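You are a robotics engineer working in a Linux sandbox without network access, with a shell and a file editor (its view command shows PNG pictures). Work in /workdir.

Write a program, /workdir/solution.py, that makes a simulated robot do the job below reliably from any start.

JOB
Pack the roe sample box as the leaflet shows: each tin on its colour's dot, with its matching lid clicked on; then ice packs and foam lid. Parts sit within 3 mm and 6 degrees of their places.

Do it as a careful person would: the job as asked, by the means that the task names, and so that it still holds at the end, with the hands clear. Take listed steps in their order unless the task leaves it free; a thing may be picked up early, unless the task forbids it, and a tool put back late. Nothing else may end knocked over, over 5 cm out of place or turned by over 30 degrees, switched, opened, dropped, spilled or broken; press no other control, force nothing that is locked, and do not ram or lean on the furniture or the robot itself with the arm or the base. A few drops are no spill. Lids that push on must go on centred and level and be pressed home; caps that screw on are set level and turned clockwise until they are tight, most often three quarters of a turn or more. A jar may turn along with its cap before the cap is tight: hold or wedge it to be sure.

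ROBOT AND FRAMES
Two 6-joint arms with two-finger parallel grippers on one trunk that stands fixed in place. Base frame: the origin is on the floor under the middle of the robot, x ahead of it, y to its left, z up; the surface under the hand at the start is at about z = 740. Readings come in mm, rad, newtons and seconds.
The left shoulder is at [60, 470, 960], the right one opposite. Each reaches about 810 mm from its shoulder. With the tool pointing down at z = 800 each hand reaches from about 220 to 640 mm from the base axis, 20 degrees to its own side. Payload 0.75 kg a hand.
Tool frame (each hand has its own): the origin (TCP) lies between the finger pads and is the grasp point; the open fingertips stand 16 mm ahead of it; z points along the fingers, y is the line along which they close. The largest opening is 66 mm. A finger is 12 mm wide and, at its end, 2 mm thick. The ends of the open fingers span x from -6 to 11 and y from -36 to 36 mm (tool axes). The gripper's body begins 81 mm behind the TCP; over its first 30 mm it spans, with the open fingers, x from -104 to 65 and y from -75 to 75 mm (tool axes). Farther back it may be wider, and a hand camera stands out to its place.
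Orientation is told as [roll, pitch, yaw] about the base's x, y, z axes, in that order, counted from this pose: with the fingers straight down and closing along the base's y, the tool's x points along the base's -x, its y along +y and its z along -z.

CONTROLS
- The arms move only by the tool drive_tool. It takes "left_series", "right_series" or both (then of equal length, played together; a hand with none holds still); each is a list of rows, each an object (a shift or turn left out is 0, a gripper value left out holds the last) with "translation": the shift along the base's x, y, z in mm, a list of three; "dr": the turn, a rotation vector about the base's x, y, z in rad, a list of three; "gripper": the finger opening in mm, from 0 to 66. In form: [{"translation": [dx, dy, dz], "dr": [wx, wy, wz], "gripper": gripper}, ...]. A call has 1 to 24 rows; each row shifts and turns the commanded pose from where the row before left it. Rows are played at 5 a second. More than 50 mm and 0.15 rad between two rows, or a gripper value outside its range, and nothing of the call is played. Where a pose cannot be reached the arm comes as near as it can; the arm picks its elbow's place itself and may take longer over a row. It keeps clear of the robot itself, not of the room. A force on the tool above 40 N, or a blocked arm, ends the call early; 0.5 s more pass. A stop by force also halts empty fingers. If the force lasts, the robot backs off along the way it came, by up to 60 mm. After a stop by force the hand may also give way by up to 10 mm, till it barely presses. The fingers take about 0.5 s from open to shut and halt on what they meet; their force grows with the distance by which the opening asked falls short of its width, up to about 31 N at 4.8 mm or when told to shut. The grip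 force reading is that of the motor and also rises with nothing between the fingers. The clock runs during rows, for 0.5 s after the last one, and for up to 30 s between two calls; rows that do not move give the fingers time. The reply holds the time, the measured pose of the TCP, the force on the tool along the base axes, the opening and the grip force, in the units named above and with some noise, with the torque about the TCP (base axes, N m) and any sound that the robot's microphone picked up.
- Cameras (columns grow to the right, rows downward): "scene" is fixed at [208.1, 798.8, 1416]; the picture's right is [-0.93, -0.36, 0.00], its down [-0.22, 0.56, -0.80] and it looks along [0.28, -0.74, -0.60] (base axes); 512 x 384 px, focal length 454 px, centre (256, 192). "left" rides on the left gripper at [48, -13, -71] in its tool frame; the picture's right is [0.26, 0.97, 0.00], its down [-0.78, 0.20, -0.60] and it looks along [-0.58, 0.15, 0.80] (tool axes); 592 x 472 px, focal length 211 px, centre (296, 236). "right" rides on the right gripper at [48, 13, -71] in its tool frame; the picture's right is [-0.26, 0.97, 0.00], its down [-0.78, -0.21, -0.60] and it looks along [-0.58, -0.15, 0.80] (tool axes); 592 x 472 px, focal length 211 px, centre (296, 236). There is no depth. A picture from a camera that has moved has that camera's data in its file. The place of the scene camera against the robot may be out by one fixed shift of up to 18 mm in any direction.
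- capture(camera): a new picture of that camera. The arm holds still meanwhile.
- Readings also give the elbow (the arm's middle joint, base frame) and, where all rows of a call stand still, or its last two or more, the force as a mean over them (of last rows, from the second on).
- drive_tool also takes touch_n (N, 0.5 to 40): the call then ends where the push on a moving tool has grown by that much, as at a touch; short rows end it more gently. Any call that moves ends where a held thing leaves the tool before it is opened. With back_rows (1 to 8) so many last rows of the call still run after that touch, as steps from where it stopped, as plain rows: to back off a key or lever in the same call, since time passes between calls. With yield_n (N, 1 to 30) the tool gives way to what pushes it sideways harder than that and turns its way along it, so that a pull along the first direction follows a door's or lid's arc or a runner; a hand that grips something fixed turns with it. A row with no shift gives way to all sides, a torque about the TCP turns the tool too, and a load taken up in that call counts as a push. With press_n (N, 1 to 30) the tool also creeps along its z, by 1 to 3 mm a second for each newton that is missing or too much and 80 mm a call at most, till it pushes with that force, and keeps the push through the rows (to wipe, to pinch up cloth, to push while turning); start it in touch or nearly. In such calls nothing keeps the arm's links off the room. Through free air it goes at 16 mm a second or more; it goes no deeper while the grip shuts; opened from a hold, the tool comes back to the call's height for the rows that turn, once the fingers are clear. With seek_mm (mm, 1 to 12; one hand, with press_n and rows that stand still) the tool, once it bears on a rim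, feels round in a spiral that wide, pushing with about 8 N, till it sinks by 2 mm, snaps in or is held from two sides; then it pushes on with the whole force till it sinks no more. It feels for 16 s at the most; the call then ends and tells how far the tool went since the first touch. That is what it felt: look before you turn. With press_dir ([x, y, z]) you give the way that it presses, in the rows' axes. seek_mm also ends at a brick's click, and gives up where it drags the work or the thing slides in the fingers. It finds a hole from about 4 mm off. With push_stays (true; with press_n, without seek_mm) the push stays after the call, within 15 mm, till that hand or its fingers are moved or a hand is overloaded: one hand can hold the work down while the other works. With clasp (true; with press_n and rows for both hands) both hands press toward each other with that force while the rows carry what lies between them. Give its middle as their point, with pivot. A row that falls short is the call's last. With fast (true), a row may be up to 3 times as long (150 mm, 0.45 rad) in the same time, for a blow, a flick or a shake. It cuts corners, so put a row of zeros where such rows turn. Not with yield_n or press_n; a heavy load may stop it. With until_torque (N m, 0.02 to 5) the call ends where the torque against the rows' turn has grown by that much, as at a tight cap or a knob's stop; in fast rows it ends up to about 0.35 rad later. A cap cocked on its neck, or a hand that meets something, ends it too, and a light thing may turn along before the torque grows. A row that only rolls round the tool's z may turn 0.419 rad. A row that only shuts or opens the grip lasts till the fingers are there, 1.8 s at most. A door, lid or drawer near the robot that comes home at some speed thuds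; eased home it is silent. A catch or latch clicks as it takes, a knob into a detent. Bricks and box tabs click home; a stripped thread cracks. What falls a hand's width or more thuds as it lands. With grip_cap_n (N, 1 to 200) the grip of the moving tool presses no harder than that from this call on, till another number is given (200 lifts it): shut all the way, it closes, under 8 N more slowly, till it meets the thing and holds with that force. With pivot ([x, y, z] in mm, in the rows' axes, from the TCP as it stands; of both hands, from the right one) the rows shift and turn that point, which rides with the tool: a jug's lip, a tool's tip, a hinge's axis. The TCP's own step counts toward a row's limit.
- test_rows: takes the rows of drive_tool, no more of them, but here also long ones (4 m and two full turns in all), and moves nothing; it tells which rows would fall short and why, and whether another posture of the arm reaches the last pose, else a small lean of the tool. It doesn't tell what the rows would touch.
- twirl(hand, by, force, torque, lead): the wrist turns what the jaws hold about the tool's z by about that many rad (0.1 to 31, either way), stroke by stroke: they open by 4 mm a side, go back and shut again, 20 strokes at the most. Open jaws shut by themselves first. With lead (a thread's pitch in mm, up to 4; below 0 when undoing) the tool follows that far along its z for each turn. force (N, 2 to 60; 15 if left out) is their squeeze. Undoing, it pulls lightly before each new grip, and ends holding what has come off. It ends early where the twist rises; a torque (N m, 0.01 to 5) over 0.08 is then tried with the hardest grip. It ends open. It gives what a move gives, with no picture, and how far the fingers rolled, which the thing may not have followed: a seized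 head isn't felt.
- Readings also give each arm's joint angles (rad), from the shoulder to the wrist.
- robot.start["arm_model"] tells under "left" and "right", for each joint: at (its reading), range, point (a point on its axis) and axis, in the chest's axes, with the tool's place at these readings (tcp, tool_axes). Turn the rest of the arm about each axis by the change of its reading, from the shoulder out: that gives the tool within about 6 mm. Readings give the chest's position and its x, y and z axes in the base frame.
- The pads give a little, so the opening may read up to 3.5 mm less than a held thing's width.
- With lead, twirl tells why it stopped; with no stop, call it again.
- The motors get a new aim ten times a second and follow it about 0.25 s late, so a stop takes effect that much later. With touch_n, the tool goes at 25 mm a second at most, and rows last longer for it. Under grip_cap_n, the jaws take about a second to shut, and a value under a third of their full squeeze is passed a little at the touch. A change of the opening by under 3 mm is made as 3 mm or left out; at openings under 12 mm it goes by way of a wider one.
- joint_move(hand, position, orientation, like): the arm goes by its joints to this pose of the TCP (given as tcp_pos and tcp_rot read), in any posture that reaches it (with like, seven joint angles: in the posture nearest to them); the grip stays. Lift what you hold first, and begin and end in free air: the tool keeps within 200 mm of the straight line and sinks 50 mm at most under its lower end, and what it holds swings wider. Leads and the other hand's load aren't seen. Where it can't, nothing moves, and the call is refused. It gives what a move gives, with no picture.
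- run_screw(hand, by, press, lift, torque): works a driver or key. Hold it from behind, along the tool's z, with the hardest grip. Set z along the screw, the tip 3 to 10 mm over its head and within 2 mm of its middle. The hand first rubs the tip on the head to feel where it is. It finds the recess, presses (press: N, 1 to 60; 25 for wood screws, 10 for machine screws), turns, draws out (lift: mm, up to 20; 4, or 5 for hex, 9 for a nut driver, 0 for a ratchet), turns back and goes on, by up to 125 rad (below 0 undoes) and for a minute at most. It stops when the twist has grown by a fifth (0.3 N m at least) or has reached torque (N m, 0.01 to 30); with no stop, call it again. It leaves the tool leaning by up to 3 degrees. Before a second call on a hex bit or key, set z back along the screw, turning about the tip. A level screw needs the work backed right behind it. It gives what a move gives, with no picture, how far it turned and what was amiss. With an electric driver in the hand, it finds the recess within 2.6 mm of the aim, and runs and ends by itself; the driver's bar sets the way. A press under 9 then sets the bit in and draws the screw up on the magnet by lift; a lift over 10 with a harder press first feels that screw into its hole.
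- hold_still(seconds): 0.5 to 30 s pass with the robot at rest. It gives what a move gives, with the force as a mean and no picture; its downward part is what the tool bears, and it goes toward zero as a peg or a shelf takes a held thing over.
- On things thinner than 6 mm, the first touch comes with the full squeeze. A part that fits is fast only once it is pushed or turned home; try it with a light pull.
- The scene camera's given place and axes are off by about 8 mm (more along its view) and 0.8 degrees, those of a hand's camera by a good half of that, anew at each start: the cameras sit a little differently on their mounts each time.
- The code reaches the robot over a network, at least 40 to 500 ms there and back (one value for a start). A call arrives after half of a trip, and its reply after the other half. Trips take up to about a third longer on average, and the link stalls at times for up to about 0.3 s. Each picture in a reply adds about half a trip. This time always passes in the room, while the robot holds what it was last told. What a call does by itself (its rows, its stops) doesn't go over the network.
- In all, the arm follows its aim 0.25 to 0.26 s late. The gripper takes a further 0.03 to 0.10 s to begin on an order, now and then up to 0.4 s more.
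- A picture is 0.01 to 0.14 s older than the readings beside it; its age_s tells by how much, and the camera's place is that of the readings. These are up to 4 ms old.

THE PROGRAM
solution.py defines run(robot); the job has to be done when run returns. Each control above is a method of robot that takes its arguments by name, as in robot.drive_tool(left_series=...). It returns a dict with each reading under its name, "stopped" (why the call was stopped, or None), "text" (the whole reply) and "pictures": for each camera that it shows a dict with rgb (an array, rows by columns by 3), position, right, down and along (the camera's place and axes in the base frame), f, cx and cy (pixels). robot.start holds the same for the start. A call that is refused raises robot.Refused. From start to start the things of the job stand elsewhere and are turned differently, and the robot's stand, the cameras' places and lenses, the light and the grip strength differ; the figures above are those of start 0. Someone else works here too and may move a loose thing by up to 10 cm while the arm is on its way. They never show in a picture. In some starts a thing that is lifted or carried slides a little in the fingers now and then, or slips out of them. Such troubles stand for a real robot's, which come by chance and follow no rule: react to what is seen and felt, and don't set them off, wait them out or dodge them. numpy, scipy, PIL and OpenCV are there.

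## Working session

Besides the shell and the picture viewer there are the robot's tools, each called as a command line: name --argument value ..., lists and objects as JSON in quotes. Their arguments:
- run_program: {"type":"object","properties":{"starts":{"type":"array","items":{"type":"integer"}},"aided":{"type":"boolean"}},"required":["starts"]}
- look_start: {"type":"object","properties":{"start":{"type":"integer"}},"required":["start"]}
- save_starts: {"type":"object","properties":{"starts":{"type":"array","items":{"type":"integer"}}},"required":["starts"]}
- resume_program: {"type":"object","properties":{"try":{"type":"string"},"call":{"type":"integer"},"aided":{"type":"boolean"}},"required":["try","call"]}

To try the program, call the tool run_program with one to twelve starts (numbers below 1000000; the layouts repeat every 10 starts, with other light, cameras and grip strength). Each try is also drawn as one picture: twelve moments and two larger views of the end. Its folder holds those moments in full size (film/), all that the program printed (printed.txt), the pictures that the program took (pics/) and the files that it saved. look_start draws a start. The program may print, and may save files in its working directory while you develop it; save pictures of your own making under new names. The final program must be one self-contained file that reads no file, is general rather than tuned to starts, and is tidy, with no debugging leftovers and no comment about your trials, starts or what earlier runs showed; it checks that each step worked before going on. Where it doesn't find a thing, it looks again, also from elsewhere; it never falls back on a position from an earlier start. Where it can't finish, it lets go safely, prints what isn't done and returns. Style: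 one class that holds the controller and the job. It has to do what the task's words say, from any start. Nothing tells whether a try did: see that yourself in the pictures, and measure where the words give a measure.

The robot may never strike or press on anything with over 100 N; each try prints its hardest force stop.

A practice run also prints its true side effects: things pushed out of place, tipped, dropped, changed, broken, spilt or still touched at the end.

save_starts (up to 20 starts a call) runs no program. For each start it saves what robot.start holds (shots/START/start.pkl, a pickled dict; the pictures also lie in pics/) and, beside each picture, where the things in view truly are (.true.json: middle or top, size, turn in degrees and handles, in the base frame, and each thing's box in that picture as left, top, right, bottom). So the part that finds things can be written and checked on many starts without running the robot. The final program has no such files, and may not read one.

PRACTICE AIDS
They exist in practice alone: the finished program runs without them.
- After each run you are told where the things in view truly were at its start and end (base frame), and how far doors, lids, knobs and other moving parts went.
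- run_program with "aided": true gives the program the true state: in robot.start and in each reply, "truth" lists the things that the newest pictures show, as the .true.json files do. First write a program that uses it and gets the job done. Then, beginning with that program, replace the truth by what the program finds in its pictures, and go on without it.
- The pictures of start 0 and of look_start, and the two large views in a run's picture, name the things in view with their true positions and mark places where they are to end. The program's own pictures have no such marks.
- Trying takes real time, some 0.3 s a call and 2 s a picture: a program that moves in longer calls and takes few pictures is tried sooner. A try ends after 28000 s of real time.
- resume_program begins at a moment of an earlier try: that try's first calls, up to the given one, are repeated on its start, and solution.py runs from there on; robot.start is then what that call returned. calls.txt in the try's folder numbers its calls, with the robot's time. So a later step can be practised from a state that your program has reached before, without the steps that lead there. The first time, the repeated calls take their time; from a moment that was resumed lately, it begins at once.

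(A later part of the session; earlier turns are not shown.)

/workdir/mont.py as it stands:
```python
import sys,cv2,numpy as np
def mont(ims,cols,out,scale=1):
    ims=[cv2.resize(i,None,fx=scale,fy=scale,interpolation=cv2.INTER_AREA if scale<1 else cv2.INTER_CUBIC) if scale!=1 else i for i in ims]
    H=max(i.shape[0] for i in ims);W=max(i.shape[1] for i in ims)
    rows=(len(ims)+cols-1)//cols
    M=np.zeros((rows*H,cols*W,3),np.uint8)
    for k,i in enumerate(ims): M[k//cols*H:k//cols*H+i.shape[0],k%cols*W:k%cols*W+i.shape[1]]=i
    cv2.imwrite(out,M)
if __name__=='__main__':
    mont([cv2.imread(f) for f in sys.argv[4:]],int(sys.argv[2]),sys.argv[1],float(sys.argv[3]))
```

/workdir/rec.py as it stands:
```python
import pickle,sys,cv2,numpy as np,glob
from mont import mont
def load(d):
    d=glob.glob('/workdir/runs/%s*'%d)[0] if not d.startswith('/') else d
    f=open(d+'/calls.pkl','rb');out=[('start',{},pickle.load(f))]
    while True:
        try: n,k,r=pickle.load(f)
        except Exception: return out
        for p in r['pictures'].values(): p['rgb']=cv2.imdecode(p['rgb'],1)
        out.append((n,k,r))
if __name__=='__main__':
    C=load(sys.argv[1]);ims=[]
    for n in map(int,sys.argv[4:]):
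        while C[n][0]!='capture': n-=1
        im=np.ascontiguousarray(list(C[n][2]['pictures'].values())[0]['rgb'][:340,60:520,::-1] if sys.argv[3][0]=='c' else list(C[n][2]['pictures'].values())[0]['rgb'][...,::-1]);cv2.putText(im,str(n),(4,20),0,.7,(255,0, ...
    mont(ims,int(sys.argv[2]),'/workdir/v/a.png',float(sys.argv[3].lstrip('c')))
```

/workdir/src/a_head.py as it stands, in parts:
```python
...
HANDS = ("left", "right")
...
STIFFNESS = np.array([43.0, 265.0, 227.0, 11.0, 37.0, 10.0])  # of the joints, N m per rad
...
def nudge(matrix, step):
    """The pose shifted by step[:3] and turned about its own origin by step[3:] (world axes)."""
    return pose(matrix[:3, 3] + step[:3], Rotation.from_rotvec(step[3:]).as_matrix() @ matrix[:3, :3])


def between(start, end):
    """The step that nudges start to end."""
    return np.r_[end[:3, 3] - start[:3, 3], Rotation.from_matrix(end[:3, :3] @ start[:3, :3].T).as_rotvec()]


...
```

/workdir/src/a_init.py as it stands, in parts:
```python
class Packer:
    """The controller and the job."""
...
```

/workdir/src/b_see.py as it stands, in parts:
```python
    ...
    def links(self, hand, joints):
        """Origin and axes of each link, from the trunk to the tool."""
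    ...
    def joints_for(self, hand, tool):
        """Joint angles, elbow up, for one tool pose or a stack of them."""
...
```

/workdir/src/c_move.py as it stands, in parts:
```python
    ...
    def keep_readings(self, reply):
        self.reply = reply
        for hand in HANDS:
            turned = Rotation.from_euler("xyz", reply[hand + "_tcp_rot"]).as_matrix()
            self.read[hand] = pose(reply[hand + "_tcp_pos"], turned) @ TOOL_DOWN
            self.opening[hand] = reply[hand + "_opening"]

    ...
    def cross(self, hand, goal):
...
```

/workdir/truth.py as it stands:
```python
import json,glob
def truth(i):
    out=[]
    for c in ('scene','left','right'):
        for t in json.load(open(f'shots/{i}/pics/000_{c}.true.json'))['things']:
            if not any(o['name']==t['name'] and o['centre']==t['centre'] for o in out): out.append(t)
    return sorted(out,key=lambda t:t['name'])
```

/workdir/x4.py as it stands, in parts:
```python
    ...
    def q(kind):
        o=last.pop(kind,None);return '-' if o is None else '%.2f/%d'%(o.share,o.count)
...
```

View /workdir/v/a.png

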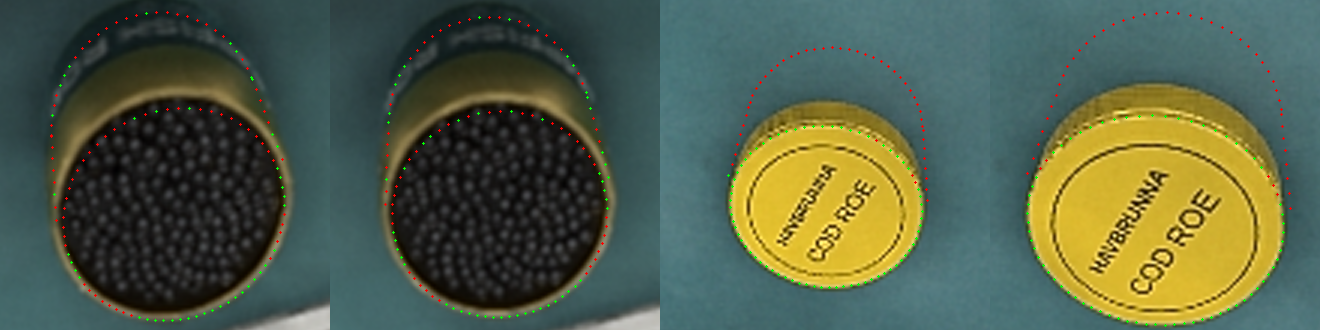

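```bash
cd /workdir && export OMP_NUM_THREADS=1; cat > w1.py <<'EOF'
from t5 import *
def load_raw(d):
    f=open(glob.glob('/workdir/runs/%s*'%d)[0]+'/calls.pkl','rb');out=[('start',{},pickle.load(f))]
    while True:
        try: n,k,r=pickle.load(f)
        except Exception: return out
        r.pop('pictures');out.append((n,k,r))
def track(d):
    C=load_raw(d);p=Packer(Record(start=C[0][2]));aim={h:p.read[h].copy() for h in HANDS};out=[];q={h:p.joints_for(h,p.read[h]) for h in HANDS}
    for n,(name,k,r) in enumerate(C):
        if name!='drive_tool': continue
        p.keep_readings(r)
        for h in HANDS:
            if h+'_series' not in k: continue
            for row in k[h+'_series']: aim[h]=nudge(aim[h],np.r_[row.get('translation',[0,0,0]),row.get('dr',[0,0,0])])
            if r['stopped']: aim[h]=p.read[h].copy()
            j=p.joints_for(h,p.read[h]);F=np.array(r[h+'_wrist_force']);M=np.array(r[h+'_ft_torque']);tcp=p.read[h][:3,3]
            fr=p.links(h,j)[1:];tau=np.array([a[:,i]@(np.cross(tcp-o,F)/1000+M) for (o,a),i in zip(fr,(2,1,1,0,1,0))])
            out.append((n,h,j,p.joints_for(h,aim[h])-j,j-q[h],tau,r[h+'_opening'],between(p.read[h],aim[h]),[l for l in r['text'].split('\n') if 'short' in l or 'reach' in l]));q[h]=j
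    return out
if __name__=='__main__':
  for d in sys.argv[1:]:
    T=track(d)
    for t in T[:70:5]+T[70::25]: print(t[0],t[1][0],t[2][1:3],'lag',(t[3]*1e3).round(),'moved',(t[4]*1e3).round(),'tau/k',(-t[5]/STIFFNESS*1e3).round(),t[8] or '')
EOF
python3 w1.py 012_start8
```

```text
1 r [-0.2   1.99] lag [ 13. -12.  26. -20. -30.  20.] moved [-1091.  -599.   932.    22.  -342. -1094.] tau/k [ -9.   1.  14. -22.  45.  -1.] 
10 l [0.27 1.51] lag [ -5.  -9.  15.  17. -34.  -9.] moved [-256.    9.  -12.   -2.   15.    2.] tau/k [ -0.  -1. -11.   7. -49.   1.] 
19 l [0.74 0.74] lag [  1. -30.  -1. -13.   5.   3.] moved [ 208.  -83.  159.   -7. -118.  -23.] tau/k [-13.   7.  27. -30. 149.   2.] 
29 l [0.73 0.73] lag [  6. -28.  -2. -14.   1.   7.] moved [200.  -8. -13.  -1.   4.  -0.] tau/k [ -6. -13. -12.  -4. -25.   0.] 
38 r [0.26 1.52] lag [  6. -34.  28. -13. -47.  12.] moved [253.  -4.  -5.   0.  -1.   2.] tau/k [ 7. -9. -8.  9. -1. -1.] 
48 r [0.74 0.75] lag [ -4.  22. -38.   5.  19.   3.] moved [ -31.  473. -770.   -2.  334. 2688.] tau/k [ -11.  -11.  -25.  -11. -114.    2.] 
57 r [0.73 0.74] lag [ -1.   7. -18.   7.  10.  -1.] moved [-205.    4.   -4.    7.   -1.    6.] tau/k [ 6.  8. 12. 17. 44. -1.] 
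67 r [0.84 0.76] lag [ 11.  -4.  19. -23. -32.   6.] moved [   2.   10.  112.   -7. -150. -438.] tau/k [ -8.   8.   7. -16.  13.  -1.] 
76 l [0.79 0.9 ] lag [-10. -11.  -3.  22. -11. -16.] moved [ 346.   88.  -99. -862.   10. 1541.] tau/k [ 23.  -5. -19. -44. -92.  -6.] 
85 l [0.88 1.27] lag [ -7.   3. -26.  21.  14. -21.] moved [  -8.   44.   -3.   85.  -37. -115.] tau/k [-12.   0. -14.  12. -59.   7.] 
91 l [0.97 0.89] lag [ -2.   1. -10.  18.  10. -14.] moved [ 11.  13.  43.  -8. -54.   4.] tau/k [-12.  12.  11. -19.  25.  -9.] 
98 l [0.99 0.93] lag [ -1.   6. -36.  20.  21. -14.] moved [ 0.  6. -6.  3.  0. -2.] tau/k [  2.  -7. -22. -11. -86.  -9.] 
104 l [0.97 0.89] lag [ -3. -30. -29.  20.  20. -17.] moved [  1. -52. -28.  -3.  94.   7.] tau/k [  7. -15.  -7.   5.   5.  -0.] 
113 l [0.36 2.2 ] lag [  1.  16.  -8. -16.   4.  18.] moved [ -0.  61.   0.  90. -51. -97.] tau/k [ -5.   8.   9. -21.   4.   7.] 
120 l [0.97 0.82] lag [ -2.  10. -28.  10.  21.  -4.] moved [  6.  -0.  26.   0. -31.  -1.] tau/k [ -6.   8.   8. -18.  20.  -0.] 
152 l [-0.19  1.95] lag [-2. -6.  5. 15.  3. -9.] moved [ 671. -677.  181.   55.  737. -145.] tau/k [-0. -0. 14. -8. 67. -3.] 
187 l [0.26 2.26] lag [ 0. 10. -5.  2.  9.  1.] moved [  -4.   78.   15.   64.  -83. -100.] tau/k [-3.  7.  8. -7.  8.  6.] 
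219 r [1.04 0.83] lag [ 10.   7.  -2. -50. -16.  52.] moved [  2.  -5.  49.   9. -74. -21.] tau/k [ 5. 13. 12. -4. 26. -1.] 
254 r [0.96 1.08] lag [ -6.  18. -29.   9.  12.  -7.] moved [ -2.   3.  10.  -3. -11.   8.] tau/k [-12.   9.   7.  38.   3.  -6.] 
289 l [0.71 1.49] lag [  3.   9. -21.   4.  21.  -0.] moved [ 0.  0.  0. -3.  0.  1.] tau/k [ -1.   5.   1. -13.  -8.  -4.] 
325 l [0.56 1.86] lag [ -5.  10. -15. -11.  20.   5.] moved [ -4.   4.   2.  19.  -7. -17.] tau/k [  2.  11.  12. -13.  16.   9.] 
357 r [1.09 0.6 ] lag [ -4. -28.  44. -11. -47. -30.] moved [ -583.   -62.  -192.   636.  1464. -1900.] tau/k [-59.  -3. -13.  -3. -91.   0.] 
392 r [0.48 1.79] lag [  5.  20. -21.   5.  13.  -3.] moved [  4.  26.  -4. -60. -15.  69.] tau/k [-5.  7.  5. 13. -6. -9.] 
429 r [0.51 1.81] lag [ -1.  20. -17.   0.   7.   4.] moved [ -7.  14.   0. -15. -13.  13.] tau/k [-9.  7.  7. 15.  3. -7.] 
465 r [0.54 1.77] lag [ -2.  25. -27.   8.  16.  -3.] moved [-2.  6. -1. -5. -4.  2.] tau/k [-1.  8.  8. 14.  6. -9.] 
499 l [1.05 0.75] lag [  1. -40. -19.  31.  14. -28.] moved [   1. -112.  -19.  -10.  149.   12.] tau/k [  5. -17.  -8.  -8.   2.  -6.] 
```

```bash
cd /workdir && export OMP_NUM_THREADS=1; cat > w2.py <<'EOF'
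from w1 import *
for d in ('012_start8','012_start4','012_start7'):
  T=track(d)
  for h in HANDS:
    S=[t for t in T if t[1]==h and abs(t[4]).max()<.15]
    if len(S)<30: continue
    Q,L,D,TAU=(np.array([t[k] for t in S]) for k in (2,3,4,5));print(d,h,len(S))
    fore=np.cos(Q[:,1]+Q[:,2]-np.pi/2);hand=np.cos(Q[:,1]+Q[:,2]+Q[:,4]-np.pi/2);upper=np.sin(Q[:,1]+.197)
    for j in (0,1,2,4):
        X=np.c_[TAU[:,j],np.ones(len(S)),upper,fore,hand];c=np.linalg.lstsq(X,L[:,j],rcond=None)[0];res=L[:,j]-X@c
        m=abs(D[:,j])>.02;s=np.sign(D[:,j]);X2=np.c_[s,s*upper,np.ones(len(S)),upper,fore,hand][m];c2=np.linalg.lstsq(X2,L[m,j],rcond=None)[0];r2=L[m,j]-X2@c2
        print('  j',j,'sd %.1f'%(L[:,j].std()*1e3),'tau',(c*1e3).round(1),'res %.1f'%(res.std()*1e3),'| dir',(c2*1e3).round(),'res %.1f'%(r2.std()*1e3),m.sum())
EOF
python3 w2.py
```

```text
012_start8 left 115
  j 0 sd 3.8 tau [ -1.5 -11.9  -4.2  17.4  -6.2] res 3.5 | dir [1. 1. 1. 1. 1. 0.] res 0.0 1
  j 1 sd 14.0 tau [ -4.3   1.2  13.6  -7.3 -22.8] res 8.4 | dir [  8.  11.  20. -16. -21.  -4.] res 3.5 44
  j 2 sd 10.4 tau [ -2.3   8.9 -25.2  -8.8   5. ] res 6.9 | dir [  1.   3.  -8. -41.  29.   2.] res 8.8 20
  j 4 sd 7.7 tau [  0.1 -11.3  17.4  13.9  -5.8] res 6.8 | dir [ -1.   3.   1.  26. -11.  -0.] res 6.2 54
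012_start8 right 145
  j 0 sd 4.7 tau [-1.2 -3.1  7.9 -3.9  6.9] res 3.4 | dir [ 0. -0. -1. -1. -1.  0.] res 0.0 2
  j 1 sd 18.4 tau [ -4.2  35.7 -12.2 -31.   23.3] res 9.9 | dir [  -1.   21.    3. -138.  106.   45.] res 6.1 21
  j 2 sd 28.2 tau [ -0.2 -12.3   0.6   9.7 -56. ] res 16.9 | dir [  55.  -57. -137.  -50.  192.  -52.] res 21.8 30
  j 4 sd 29.2 tau [ -2.4   5.4 -51.6  25.5  49.4] res 20.3 | dir [ 28. -28.  66. -76. -13.  46.] res 17.1 45
012_start4 right 130
  j 0 sd 3.9 tau [ -4.    5.3  15.2 -13.8  -5.5] res 3.5 | dir [0. 0. 0. 0. 0. 0.] res nan 0
  j 1 sd 12.1 tau [ -4.4  30.9   8.3 -37.1 -16. ] res 7.5 | dir [   2.   19.   88.   40. -143.   -5.] res 5.5 38
  j 2 sd 10.0 tau [ -1.   -6.1 -57.3  46.5 -11.6] res 8.3 | dir [   1.    1. -123. -130.  239.   -9.] res 7.8 31
  j 4 sd 7.7 tau [ -1.2   4.3  32.  -30.1  13.8] res 6.4 | dir [ 11. -15.   5.  13. -16.  12.] res 5.2 53
012_start7 left 120
  j 0 sd 5.6 tau [  0.6 -19.9  -9.7  21.3  21.1] res 3.6 | dir [0. 0. 0. 0. 0. 0.] res nan 0
  j 1 sd 10.9 tau [ -2.2 -26.6  56.  -40.6  35.9] res 7.9 | dir [ -92.  123.   94. -181.   40.   40.] res 4.6 66
  j 2 sd 17.1 tau [ -3.3  50.3  -7.2 -36.  -88. ] res 8.5 | dir [ -52.   66.  118.   98. -229.  -41.] res 4.5 17
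  j 4 sd 21.1 tau [  1.7 -74.2 -15.5  67.1 106.8] res 9.4 | dir [ 441. -499.  395. -551.   70.   99.] res 6.8 70
numpy/_core/_methods.py:222: RuntimeWarning: Degrees of freedom <= 0 for slice
  ret = _var(a, axis=axis, dtype=dtype, out=out, ddof=ddof,
numpy/_core/_methods.py:180: RuntimeWarning: invalid value encountered in divide
  arrmean = um.true_divide(arrmean, div, out=arrmean,
numpy/_core/_methods.py:214: RuntimeWarning: invalid value encountered in scalar divide
  ret = ret.dtype.type(ret / rcount)
```

```bash
cd /workdir && export OMP_NUM_THREADS=1; cat > w3.py <<'EOF'
from w1 import *
T=track(sys.argv[1])
for t in T:
    if int(sys.argv[2])<=t[0]<=int(sys.argv[3]): print(t[0],t[1][0],t[2][[1,2,4]],'lag',(t[3]*1e3).round(),'mv',(t[4]*1e3).round(),'t/k',(-t[5]/STIFFNESS*1e3).round()[:3],'xyz',t[7][:3].round(1))
EOF
python3 w3.py 012_start8 199 259 | sed 's/\. / /g;s/  */ /g;s/\.]/]/g'
```

```text
199 l [0.49 1.76 0.65] lag [ -6 -19 -16 26 3 -33] mv [ 1 -93 -11 18 111 -14] t/k [ 0 -15 -11] xyz [ 6.6 -4.7 13.6]
200 l [-0.18 1.96 1.36] lag [ -7 -14 9 17 3 -16] mv [ 666 -676 201 51 705 -160] t/k [ 1 -1 12] xyz [-3.5 1.3 1.6]
201 r [0.76 1.2 0.56] lag [ 5 14 -27 -40 -5 37] mv [ 861 971 -759 22 -836 -23] t/k [ 0 -1 -16] xyz [5.1 4.5 2 ]
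202 r [1.03 0.83 0.55] lag [ 5 10 -32 -44 6 46] mv [ 157 271 -370 11 -14 -16] t/k [-22 -3 -18] xyz [3.7 3.6 5.1]
203 r [1.03 0.83 0.54] lag [ 4 11 -34 -39 9 43] mv [ 0 -1 2 -5 -2 3] t/k [-3 0 2] xyz [3.4 3.8 5.1]
205 r [1.06 0.83 0.51] lag [ 5 19 -44 -50 4 51] mv [ -0 24 -5 -1 -36 9] t/k [-15 1 -15] xyz [4.8 5.3 4.7]
207 r [1.11 0.8 0.48] lag [ 2 15 -36 -44 -1 44] mv [ -6 55 -27 29 -29 -46] t/k [-11 -0 -11] xyz [5.3 4.1 4.3]
209 r [1.14 0.8 0.43] lag [ 3 21 -40 -44 8 41] mv [ -3 33 2 36 -45 -44] t/k [-15 8 2] xyz [3.9 3.4 0.6]
210 r [1.16 0.8 0.44] lag [ 3 17 -46 -55 15 60] mv [ -0 14 -8 14 10 -21] t/k [ -7 -1 -16] xyz [4.9 3.9 4.4]
211 r [1.16 0.79 0.45] lag [ 5 1 -43 -46 9 45] mv [ 1 1 -9 -25 9 38] t/k [ 9 -2 -2] xyz [ 5.4 7.4 16.2]
212 r [1.05 0.77 0.58] lag [ 6 -23 -36 -45 10 43] mv [ 1 -112 -13 0 125 -4] t/k [ -6 -19 -10] xyz [ 4.9 6.8 30.3]
213 r [1.05 0.77 0.58] lag [ 6 -21 -38 -45 12 44] mv [-0 -2 2 1 -2 -1] t/k [ -3 -18 -9] xyz [ 4.7 6.8 29.6]
215 r [1.05 0.82 0.52] lag [ 5 10 -15 -49 -6 52] mv [ -4 -0 42 29 -58 -46] t/k [ 2 13 9] xyz [ 2.7 1.5 -0.5]
216 r [1.05 0.78 0.58] lag [ 9 -32 -11 -45 -8 43] mv [ 0 3 -41 -17 67 29] t/k [ -4 -17 -10] xyz [ 2.2 6.7 28.5]
217 r [1.05 0.78 0.58] lag [ 9 -30 -12 -45 -8 43] mv [-0 -2 1 0 -0 -0] t/k [ -0 -18 -10] xyz [ 2.2 6.7 27.5]
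219 r [1.04 0.83 0.51] lag [ 10 7 -2 -50 -16 52] mv [ 2 -5 49 9 -74 -21] t/k [ 5 13 12] xyz [-1.1 2.7 -2 ]
220 r [1.04 0.79 0.57] lag [ 9 -33 -9 -50 -8 54] mv [ 2 2 -37 -11 62 18] t/k [ 14 -20 -12] xyz [ 2.7 6 27.8]
221 r [1.04 0.79 0.57] lag [ 9 -30 -12 -53 -5 57] mv [-0 -3 4 3 -3 -3] t/k [ 8 -16 -6] xyz [ 2.8 6 27 ]
223 r [1.02 0.78 0.62] lag [ 4 12 -43 -30 18 32] mv [ 67 -18 -10 -420 49 555] t/k [ 19 -7 -18] xyz [3.6 4 8.1]
224 r [1.02 0.79 0.62] lag [ 4 14 -45 -28 22 31] mv [-0 -1 3 -2 -3 2] t/k [ 23 -4 -14] xyz [3.5 4 7.9]
226 r [1.06 0.79 0.55] lag [ 2 28 -47 -22 23 26] mv [ -8 43 4 -8 -63 28] t/k [-7 10 6] xyz [ 3.8 2.3 -1.9]
227 r [1.06 0.78 0.62] lag [ 4 -9 -60 -15 28 12] mv [ 0 -8 -13 32 65 -32] t/k [ -4 -21 -14] xyz [ 5.2 8.5 28.8]
228 r [1.06 0.78 0.62] lag [ 4 -8 -61 -16 30 13] mv [-0 -1 1 1 -2 -1] t/k [ -3 -16 -9] xyz [ 5 8.3 28.2]
230 r [1.06 0.79 0.55] lag [ 1 27 -47 -18 21 14] mv [ 0 4 16 -10 -62 1] t/k [-2 12 9] xyz [ 4.1 2.4 -1.3]
231 r [1.05 0.77 0.61] lag [ 2 -9 -63 -25 32 24] mv [ -4 -4 -22 41 54 -45] t/k [ 10 -16 -11] xyz [ 6.9 7.3 29.7]
232 r [1.05 0.77 0.61] lag [ 2 -9 -61 -22 32 20] mv [ 0 0 -2 -3 0 4] t/k [ -6 -17 -7] xyz [ 6.5 7.1 29 ]
234 r [1.06 0.79 0.55] lag [ 4 20 -34 -36 19 35] mv [ -3 3 23 -11 -61 7] t/k [-13 12 10] xyz [ 2.6 1.6 -1.5]
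235 r [1.05 0.78 0.6 ] lag [ 8 -15 -51 -27 28 23] mv [ 1 -7 -14 18 56 -22] t/k [ 3 -20 -12] xyz [ 2.9 8.4 29.4]
236 r [1.05 0.78 0.6 ] lag [ 8 -14 -51 -24 29 20] mv [ 0 -1 1 -2 -1 3] t/k [ 5 -18 -11] xyz [ 2.7 8.3 28.8]
238 r [1.06 0.8 0.55] lag [ 9 18 -37 -37 14 39] mv [ -1 8 21 -9 -51 2] t/k [17 6 -2] xyz [0.4 4.8 1.8]
240 r [1.11 0.8 0.49] lag [ 5 26 -55 -43 28 43] mv [ -1 51 -1 -9 -56 13] t/k [ 2 6 -2] xyz [4.2 3.8 2 ]
242 r [1.17 0.77 0.49] lag [ 8 27 -66 -28 33 31] mv [ 2 57 -26 -49 -9 54] t/k [ 24 -2 -16] xyz [1.9 6.7 4.5]
243 r [1.17 0.75 0.5 ] lag [ 3 25 -61 -25 32 25] mv [ 1 7 -21 9 11 -3] t/k [ 43 -1 -15] xyz [4.7 4 4 ]
244 r [1.18 0.74 0.5 ] lag [ 4 21 -52 -27 27 28] mv [ -1 5 -10 2 5 -3] t/k [-1 7 4] xyz [3.7 3.7 4.1]
245 r [0.94 0.91 1.48] lag [ -5 15 -41 14 18 -0] mv [-219 -241 165 -484 974 1378] t/k [ 80 -7 -20] xyz [2.4 1.6 1.3]
246 r [0.94 0.96 1.41] lag [ -6 18 -30 12 11 -1] mv [ -5 -2 56 16 -62 47] t/k [-19 7 6] xyz [ 2.2 0.1 -3.2]
248 r [0.94 1.03 1.36] lag [ -6 16 -30 8 14 -7] mv [ -8 7 62 -12 -56 41] t/k [-17 4 6] xyz [ 3.2 -0.6 -1.2]
250 r [0.94 1.05 1.34] lag [ -6 20 -35 10 15 -7] mv [ -8 -1 22 -7 -20 9] t/k [-12 8 8] xyz [ 3.1 0.2 -2.1]
251 r [0.95 1.06 1.32] lag [ -7 21 -36 10 16 -9] mv [ -1 6 11 -4 -14 13] t/k [-19 9 8] xyz [ 3.4 -0.2 -2.3]
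252 r [0.95 1.07 1.31] lag [ -7 19 -31 9 12 -8] mv [-3 5 7 -3 -9 8] t/k [-18 11 9] xyz [ 3.2 -0.5 -2.7]
254 r [0.96 1.08 1.3 ] lag [ -6 18 -29 9 12 -7] mv [ -2 3 10 -3 -11 8] t/k [-12 9 7] xyz [ 2.8 -0.4 -2.8]
255 r [0.96 1.09 1.3 ] lag [ -7 19 -31 10 13 -7] mv [-1 1 9 -3 -9 6] t/k [-20 8 6] xyz [ 3.2 -0.5 -2.8]
256 r [0.96 1.09 1.29] lag [ -6 20 -31 9 11 -7] mv [-2 3 5 -2 -5 4] t/k [-12 6 5] xyz [ 3.3 -0.1 -3.1]
258 r [0.97 1.09 1.29] lag [ -7 30 -37 22 7 -6] mv [ 2 6 1 -14 -4 8] t/k [ 9 14 -2] xyz [ 2.2 0.5 -9 ]
259 r [0.97 1.09 1.29] lag [ -8 37 -37 29 2 -15] mv [ 3 4 0 -9 -2 19] t/k [ 2 23 6] xyz [ 1 0.2 -14.1]
```

```bash
cd /workdir && export OMP_NUM_THREADS=1; sed -n '/^373 insert/,/^389 recover/p;/^244 insert/,/^260 recover/p' runs/012_start8/log.txt | tail -n +1| grep -v "^24[0-9]\|^25[0-4]\|^37[4-9]" | cut -c1-165; python3 rec.py 012_start8 2 1 260 389
```

```text
255   sink [-0.4  0.2  0.   0.4 -0.2  0.1] F[1. 3. 3.] op44.8  
256   sink [-0.2 -0.5  0.3  0.3 -0.1  0.1] F[1. 2. 3.] op44.8  
257   align True box 0.96/131 held 0.89/85 rel(rad,tan,z) [-0.2 -0.7 12.8] lean 0.5 yaw 45.0 inhand [17.3  0.3 29.4] est-true [-0.7  1.4 -0.2]
258   sink [ 1.  -0.4  6.1 -0.  -0.6  0.4] F[-8. -6. 10.] op44.8  
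259   sink [ 1.6  0.4  5.1  0.1 -1.3  0.1] F[-7. -4. 14.] op44.8  
259   insert False
260   align True box 0.90/112 held 0.76/70 rel(rad,tan,z) [ 1.1 -0.  11.1] lean 3.1 yaw 44.8 inhand [17.4  0.2 28.8] est-true [-0.7  1.8  1.1]
260 recover RuntimeError('it did not go in')
373 insert tin [ 70. -35.] right
380   sink [-1.3 -1.6 -0.9  0.3  0.3  0.3] F[-10.  -4.   2.] op44.5  
381   sink [-2.3 -0.4 -1.3  0.2  0.6  0.2] F[-20.  -8.   3.] op44.5  
382   align True box 0.84/123 held 0.89/86 rel(rad,tan,z) [ 0.1  4.7 21.2] lean 0.6 yaw 60.1 inhand [15.9  0.  33.3] est-true [ 1.4 -0.3  0.2]
383   sink [ 0.3 -1.4 -0.5 -0.6 -0.7 -0. ] F[-20.  -9.   3.] op44.5  
384   sink [-0.2 -0.5 -0.4 -0.6 -0.4  0.1] F[-20.  -9.   4.] op44.5  
385   sink [-0.   0.5  1.6 -0.5 -0.6  0.2] F[-12.  -5.   3.] op44.5  
386   align True box 0.78/104 held 0.96/93 rel(rad,tan,z) [ 1.1  1.2 14.5] lean 0.8 yaw 60.1 inhand [16.   0.1 33.4] est-true [ 1.3 -1.4  0.5]
387   sink [ 1.4  0.4  5.5  0.2 -1.1  0.6] F[12.  3. 12.] op44.5  
388   sink [ 2.5  0.6  4.8  0.5 -1.4  0.5] F[12.  2. 14.] op44.5  
388   insert False
389   align True box 0.88/98 held 0.76/71 rel(rad,tan,z) [ 1.8 -0.1 11.3] lean 2.2 yaw 60.3 inhand [15.6  0.1 33.2] est-true [ 1.8 -1.2  1.3]
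389 recover RuntimeError('it did not go in')
```

```bash
cd /workdir && ls && wc -l src/*.py && cat src/a_head.py src/a_init.py
```

```text
base.py
build.py
dev.py
e1.py
e2.py
e3.py
e4.py
ed.py
f1.py
f2.py
f3.py
f4.py
f5.py
f6.py
f7.py
f8.py
f9.py
geo.py
mont.py
off.py
pics
rec.py
runs
s1.py
s2.py
shots
solution.py
src
start0
t1.py
t2.py
t3.py
t4.py
t5.py
t6.py
t7.py
t8.py
t9.py
truth.py
u1.py
u2.py
u3.py
u4.py
u5.py
v
w1.py
w2.py
w3.py
x1.py
x2.py
x3.py
x4.py
  123 src/a_head.py
   20 src/a_init.py
  385 src/b_see.py
  139 src/b_things.py
  125 src/c_move.py
  159 src/d_plan.py
   63 src/e_survey.py
  206 src/f_job.py
 1220 total
"""Pack the roe sample box: tins, their lids, the ice packs, the foam lid.

Lengths are in mm, angles in rad. A pose is a 4 x 4 matrix. A thing's own frame
stands in the middle of its underside, with x along its length.
"""
from collections import Counter
from types import SimpleNamespace as Record

import cv2
import numpy as np
from scipy.spatial.transform import Rotation

HANDS = ("left", "right")
UPPER_ARM, FOREARM, HAND_LENGTH = np.array([60.0, 0.0, 300.0]), 300.0, 199.7
TOOL_DOWN = np.diag([-1.0, 1.0, -1.0, 1.0])
FLANGE = np.array([[0.0, 0.0, 1.0], [0.0, 1.0, 0.0], [-1.0, 0.0, 0.0]])
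TIP = 16.0                      # the fingertips stand this far ahead of the TCP
WIDE = 66.0                     # largest opening
SLACK = np.array([2.0, 10.0, 4.5, 1.5, 3.0, 2.0]) * 1e-3    # by which friction keeps each joint behind its aim
STIFFNESS = np.array([43.0, 265.0, 227.0, 11.0, 37.0, 10.0])  # of the joints, N m per rad
JOINT_LOW, JOINT_HIGH = np.array([[-2.0, -1.0, 0.5, -1.9, 0.22, -2.7], [2.0, 1.18, 2.85, 1.9, 2.05, 2.7]])
PLINTH_FRONT, PLINTH_TOP = 180.0, 885.0     # the robot's own platform

# The table's level defines the height in the world frame; the arms are calibrated to it.
TABLE = 740.0
# Half length, half width and height.
SIZE = {"tin": (23.0, 23.0, 34.0), "lid": (26.5, 26.5, 12.0), "pack": (60.0, 10.0, 40.0),
        "cover": (163.0, 93.0, 22.0), "box": (163.0, 93.0, 62.0)}
ROUND, COLOURS = ("tin", "lid"), ("orange", "black", "yellow")
MARK = {"tin": 21.5, "lid": 21.0}   # radius of the sharpest ring on top: a tin's mouth, a lid's print
BOX_WALL, BOX_FLOOR, BOX_DECK, BOX_ROUNDING = 16.0, 14.0, 26.0, 6.0
POCKETS = [(x, y) for x in (-70.0, 0.0, 70.0) for y in (-35.0, 35.0)]
POCKET_RADIUS, DOT_RADIUS = 23.7, 15.7
SLOTS, SLOT_SIZE = (-122.0, 122.0), (10.8, 60.8)
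HANDLE = (40.0, 10.0, 44.0)     # of the foam lid ("cover")
PLUG = 10.0                     # of the foam lid, below its plate
# Height of the fingertips on a thing, its width there, and the opening to take it with.
GRASP = {"tin": (22.0, 46.0, WIDE), "lid": (5.0, 53.0, WIDE), "pack": (31.0, 20.0, 44.0), "cover": (30.0, 20.0, 50.0)}
# Height of a thing's seat in the box, how deep it sinks into it, and by how much the fingers open there.
SEAT = {"tin": (14.0, 12.0, 10.0), "lid": (38.0, 10.7, 7.0), "pack": (14.0, 12.0, 5.0), "cover": (62.0 - PLUG, PLUG, 30.0)}
CLEAR = TABLE + 92.0            # what is moved about stays above this level
RELAY_COST = 12.0               # of setting a thing down for a new grip, against the costs of poses
LEAFLET_SLOPE, LEAFLET_HEIGHT = 2.5, 260.0

# Grid of the views from above.
CELL, GRID_X, GRID_Y = 2.5, (170.0, 900.0), (-900.0, 700.0)


def turn(axis, angle):
    return Rotation.from_rotvec(np.eye(3)["xyz".index(axis)] * angle).as_matrix()


def pose(position=(0, 0, 0), rotation=np.eye(3)):
    matrix = np.eye(4)
    matrix[:3, :3], matrix[:3, 3] = rotation, position
    return matrix


def inverse(matrix):
    return pose(-matrix[:3, :3].T @ matrix[:3, 3], matrix[:3, :3].T)


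def carry(matrix, points):
    return np.asarray(points, float) @ matrix[:3, :3].T + matrix[:3, 3]


def nudge(matrix, step):
    """The pose shifted by step[:3] and turned about its own origin by step[3:] (world axes)."""
    return pose(matrix[:3, 3] + step[:3], Rotation.from_rotvec(step[3:]).as_matrix() @ matrix[:3, :3])


def between(start, end):
    """The step that nudges start to end."""
    return np.r_[end[:3, 3] - start[:3, 3], Rotation.from_matrix(end[:3, :3] @ start[:3, :3].T).as_rotvec()]


def heading(matrix):
    return np.arctan2(matrix[1, 0], matrix[0, 0])


def lean(matrix):
    return np.arccos(np.clip(matrix[2, 2], -1, 1))


def distance(one, other):
    return np.linalg.norm(one[:2, 3] - other[:2, 3])


def upright(matrix, height):
    return pose([*matrix[:2, 3], height], turn("z", heading(matrix)))


def raised(matrix, height):
    return pose([0, 0, height]) @ matrix


def pointing(tip, bearing, tilt, side=0.0):
    """The tool with its fingertips at a point, leaning from straight down toward a bearing."""
    axes = turn("z", bearing) @ turn("x", side) @ turn("y", -tilt) @ TOOL_DOWN[:3, :3]
    return pose(np.asarray(tip, float) - TIP * axes[:, 2], axes)


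def wrap(angle, period=2 * np.pi):
    return (angle + period / 2) % period - period / 2


def ring(x, y, z, radius, count=48, thin=False):
    """Points on a level circle, each with its tangent and whether it is a thin line or an edge (seven columns)."""
    a = np.arange(count) * 2 * np.pi / count
    return np.c_[x + radius * np.cos(a), y + radius * np.sin(a), z + 0 * a, -np.sin(a), np.cos(a), 0 * a, thin + 0 * a]


def line(start, end, count, inset=0.0, way=1):
    """Points on a straight edge, in the same form."""
    start, end = np.array(start, float), np.array(end, float)
    length = np.linalg.norm(end - start)
    along = np.linspace(inset, length - inset, count)[:, None] / length
    return np.c_[start + along * (end - start), np.tile([*(way * (end - start) / length), 0], (count, 1))]


def corners(a, b, z):
    return np.array([[a, b, z], [-a, b, z], [-a, -b, z], [a, -b, z]], float)


class Packer:
    """The controller and the job."""

    def __init__(self, robot):
        self.robot, start = robot, robot.start
        self.shoulder = {hand: np.add(start["chest position"], start["arm_model"][hand]["point"][1]) for hand in HANDS}
        self.read, self.opening = {}, {}
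        self.keep_readings(start)
        self.given_mount = {hand: inverse(self.read[hand]) @ self.camera_pose(start["pictures"][hand]) for hand in HANDS}
        self.mount = dict(self.given_mount)
        self.balance = {hand: np.ones(3, np.float32) for hand in HANDS}
        self.slack = {hand: np.zeros(6) for hand in HANDS}
        x, y = np.meshgrid(np.arange(*GRID_X, CELL), np.arange(*GRID_Y, CELL), indexing="ij")
        self.grid = np.dstack([x, y, 0 * x])
        self.bare, self.pale, self.leaflet = np.zeros(x.shape, bool), np.zeros(x.shape, bool), 0 * x
        self.things, self.steps, self.held = [], [], None
        self.parked = set()
        self.start_calibration()
```

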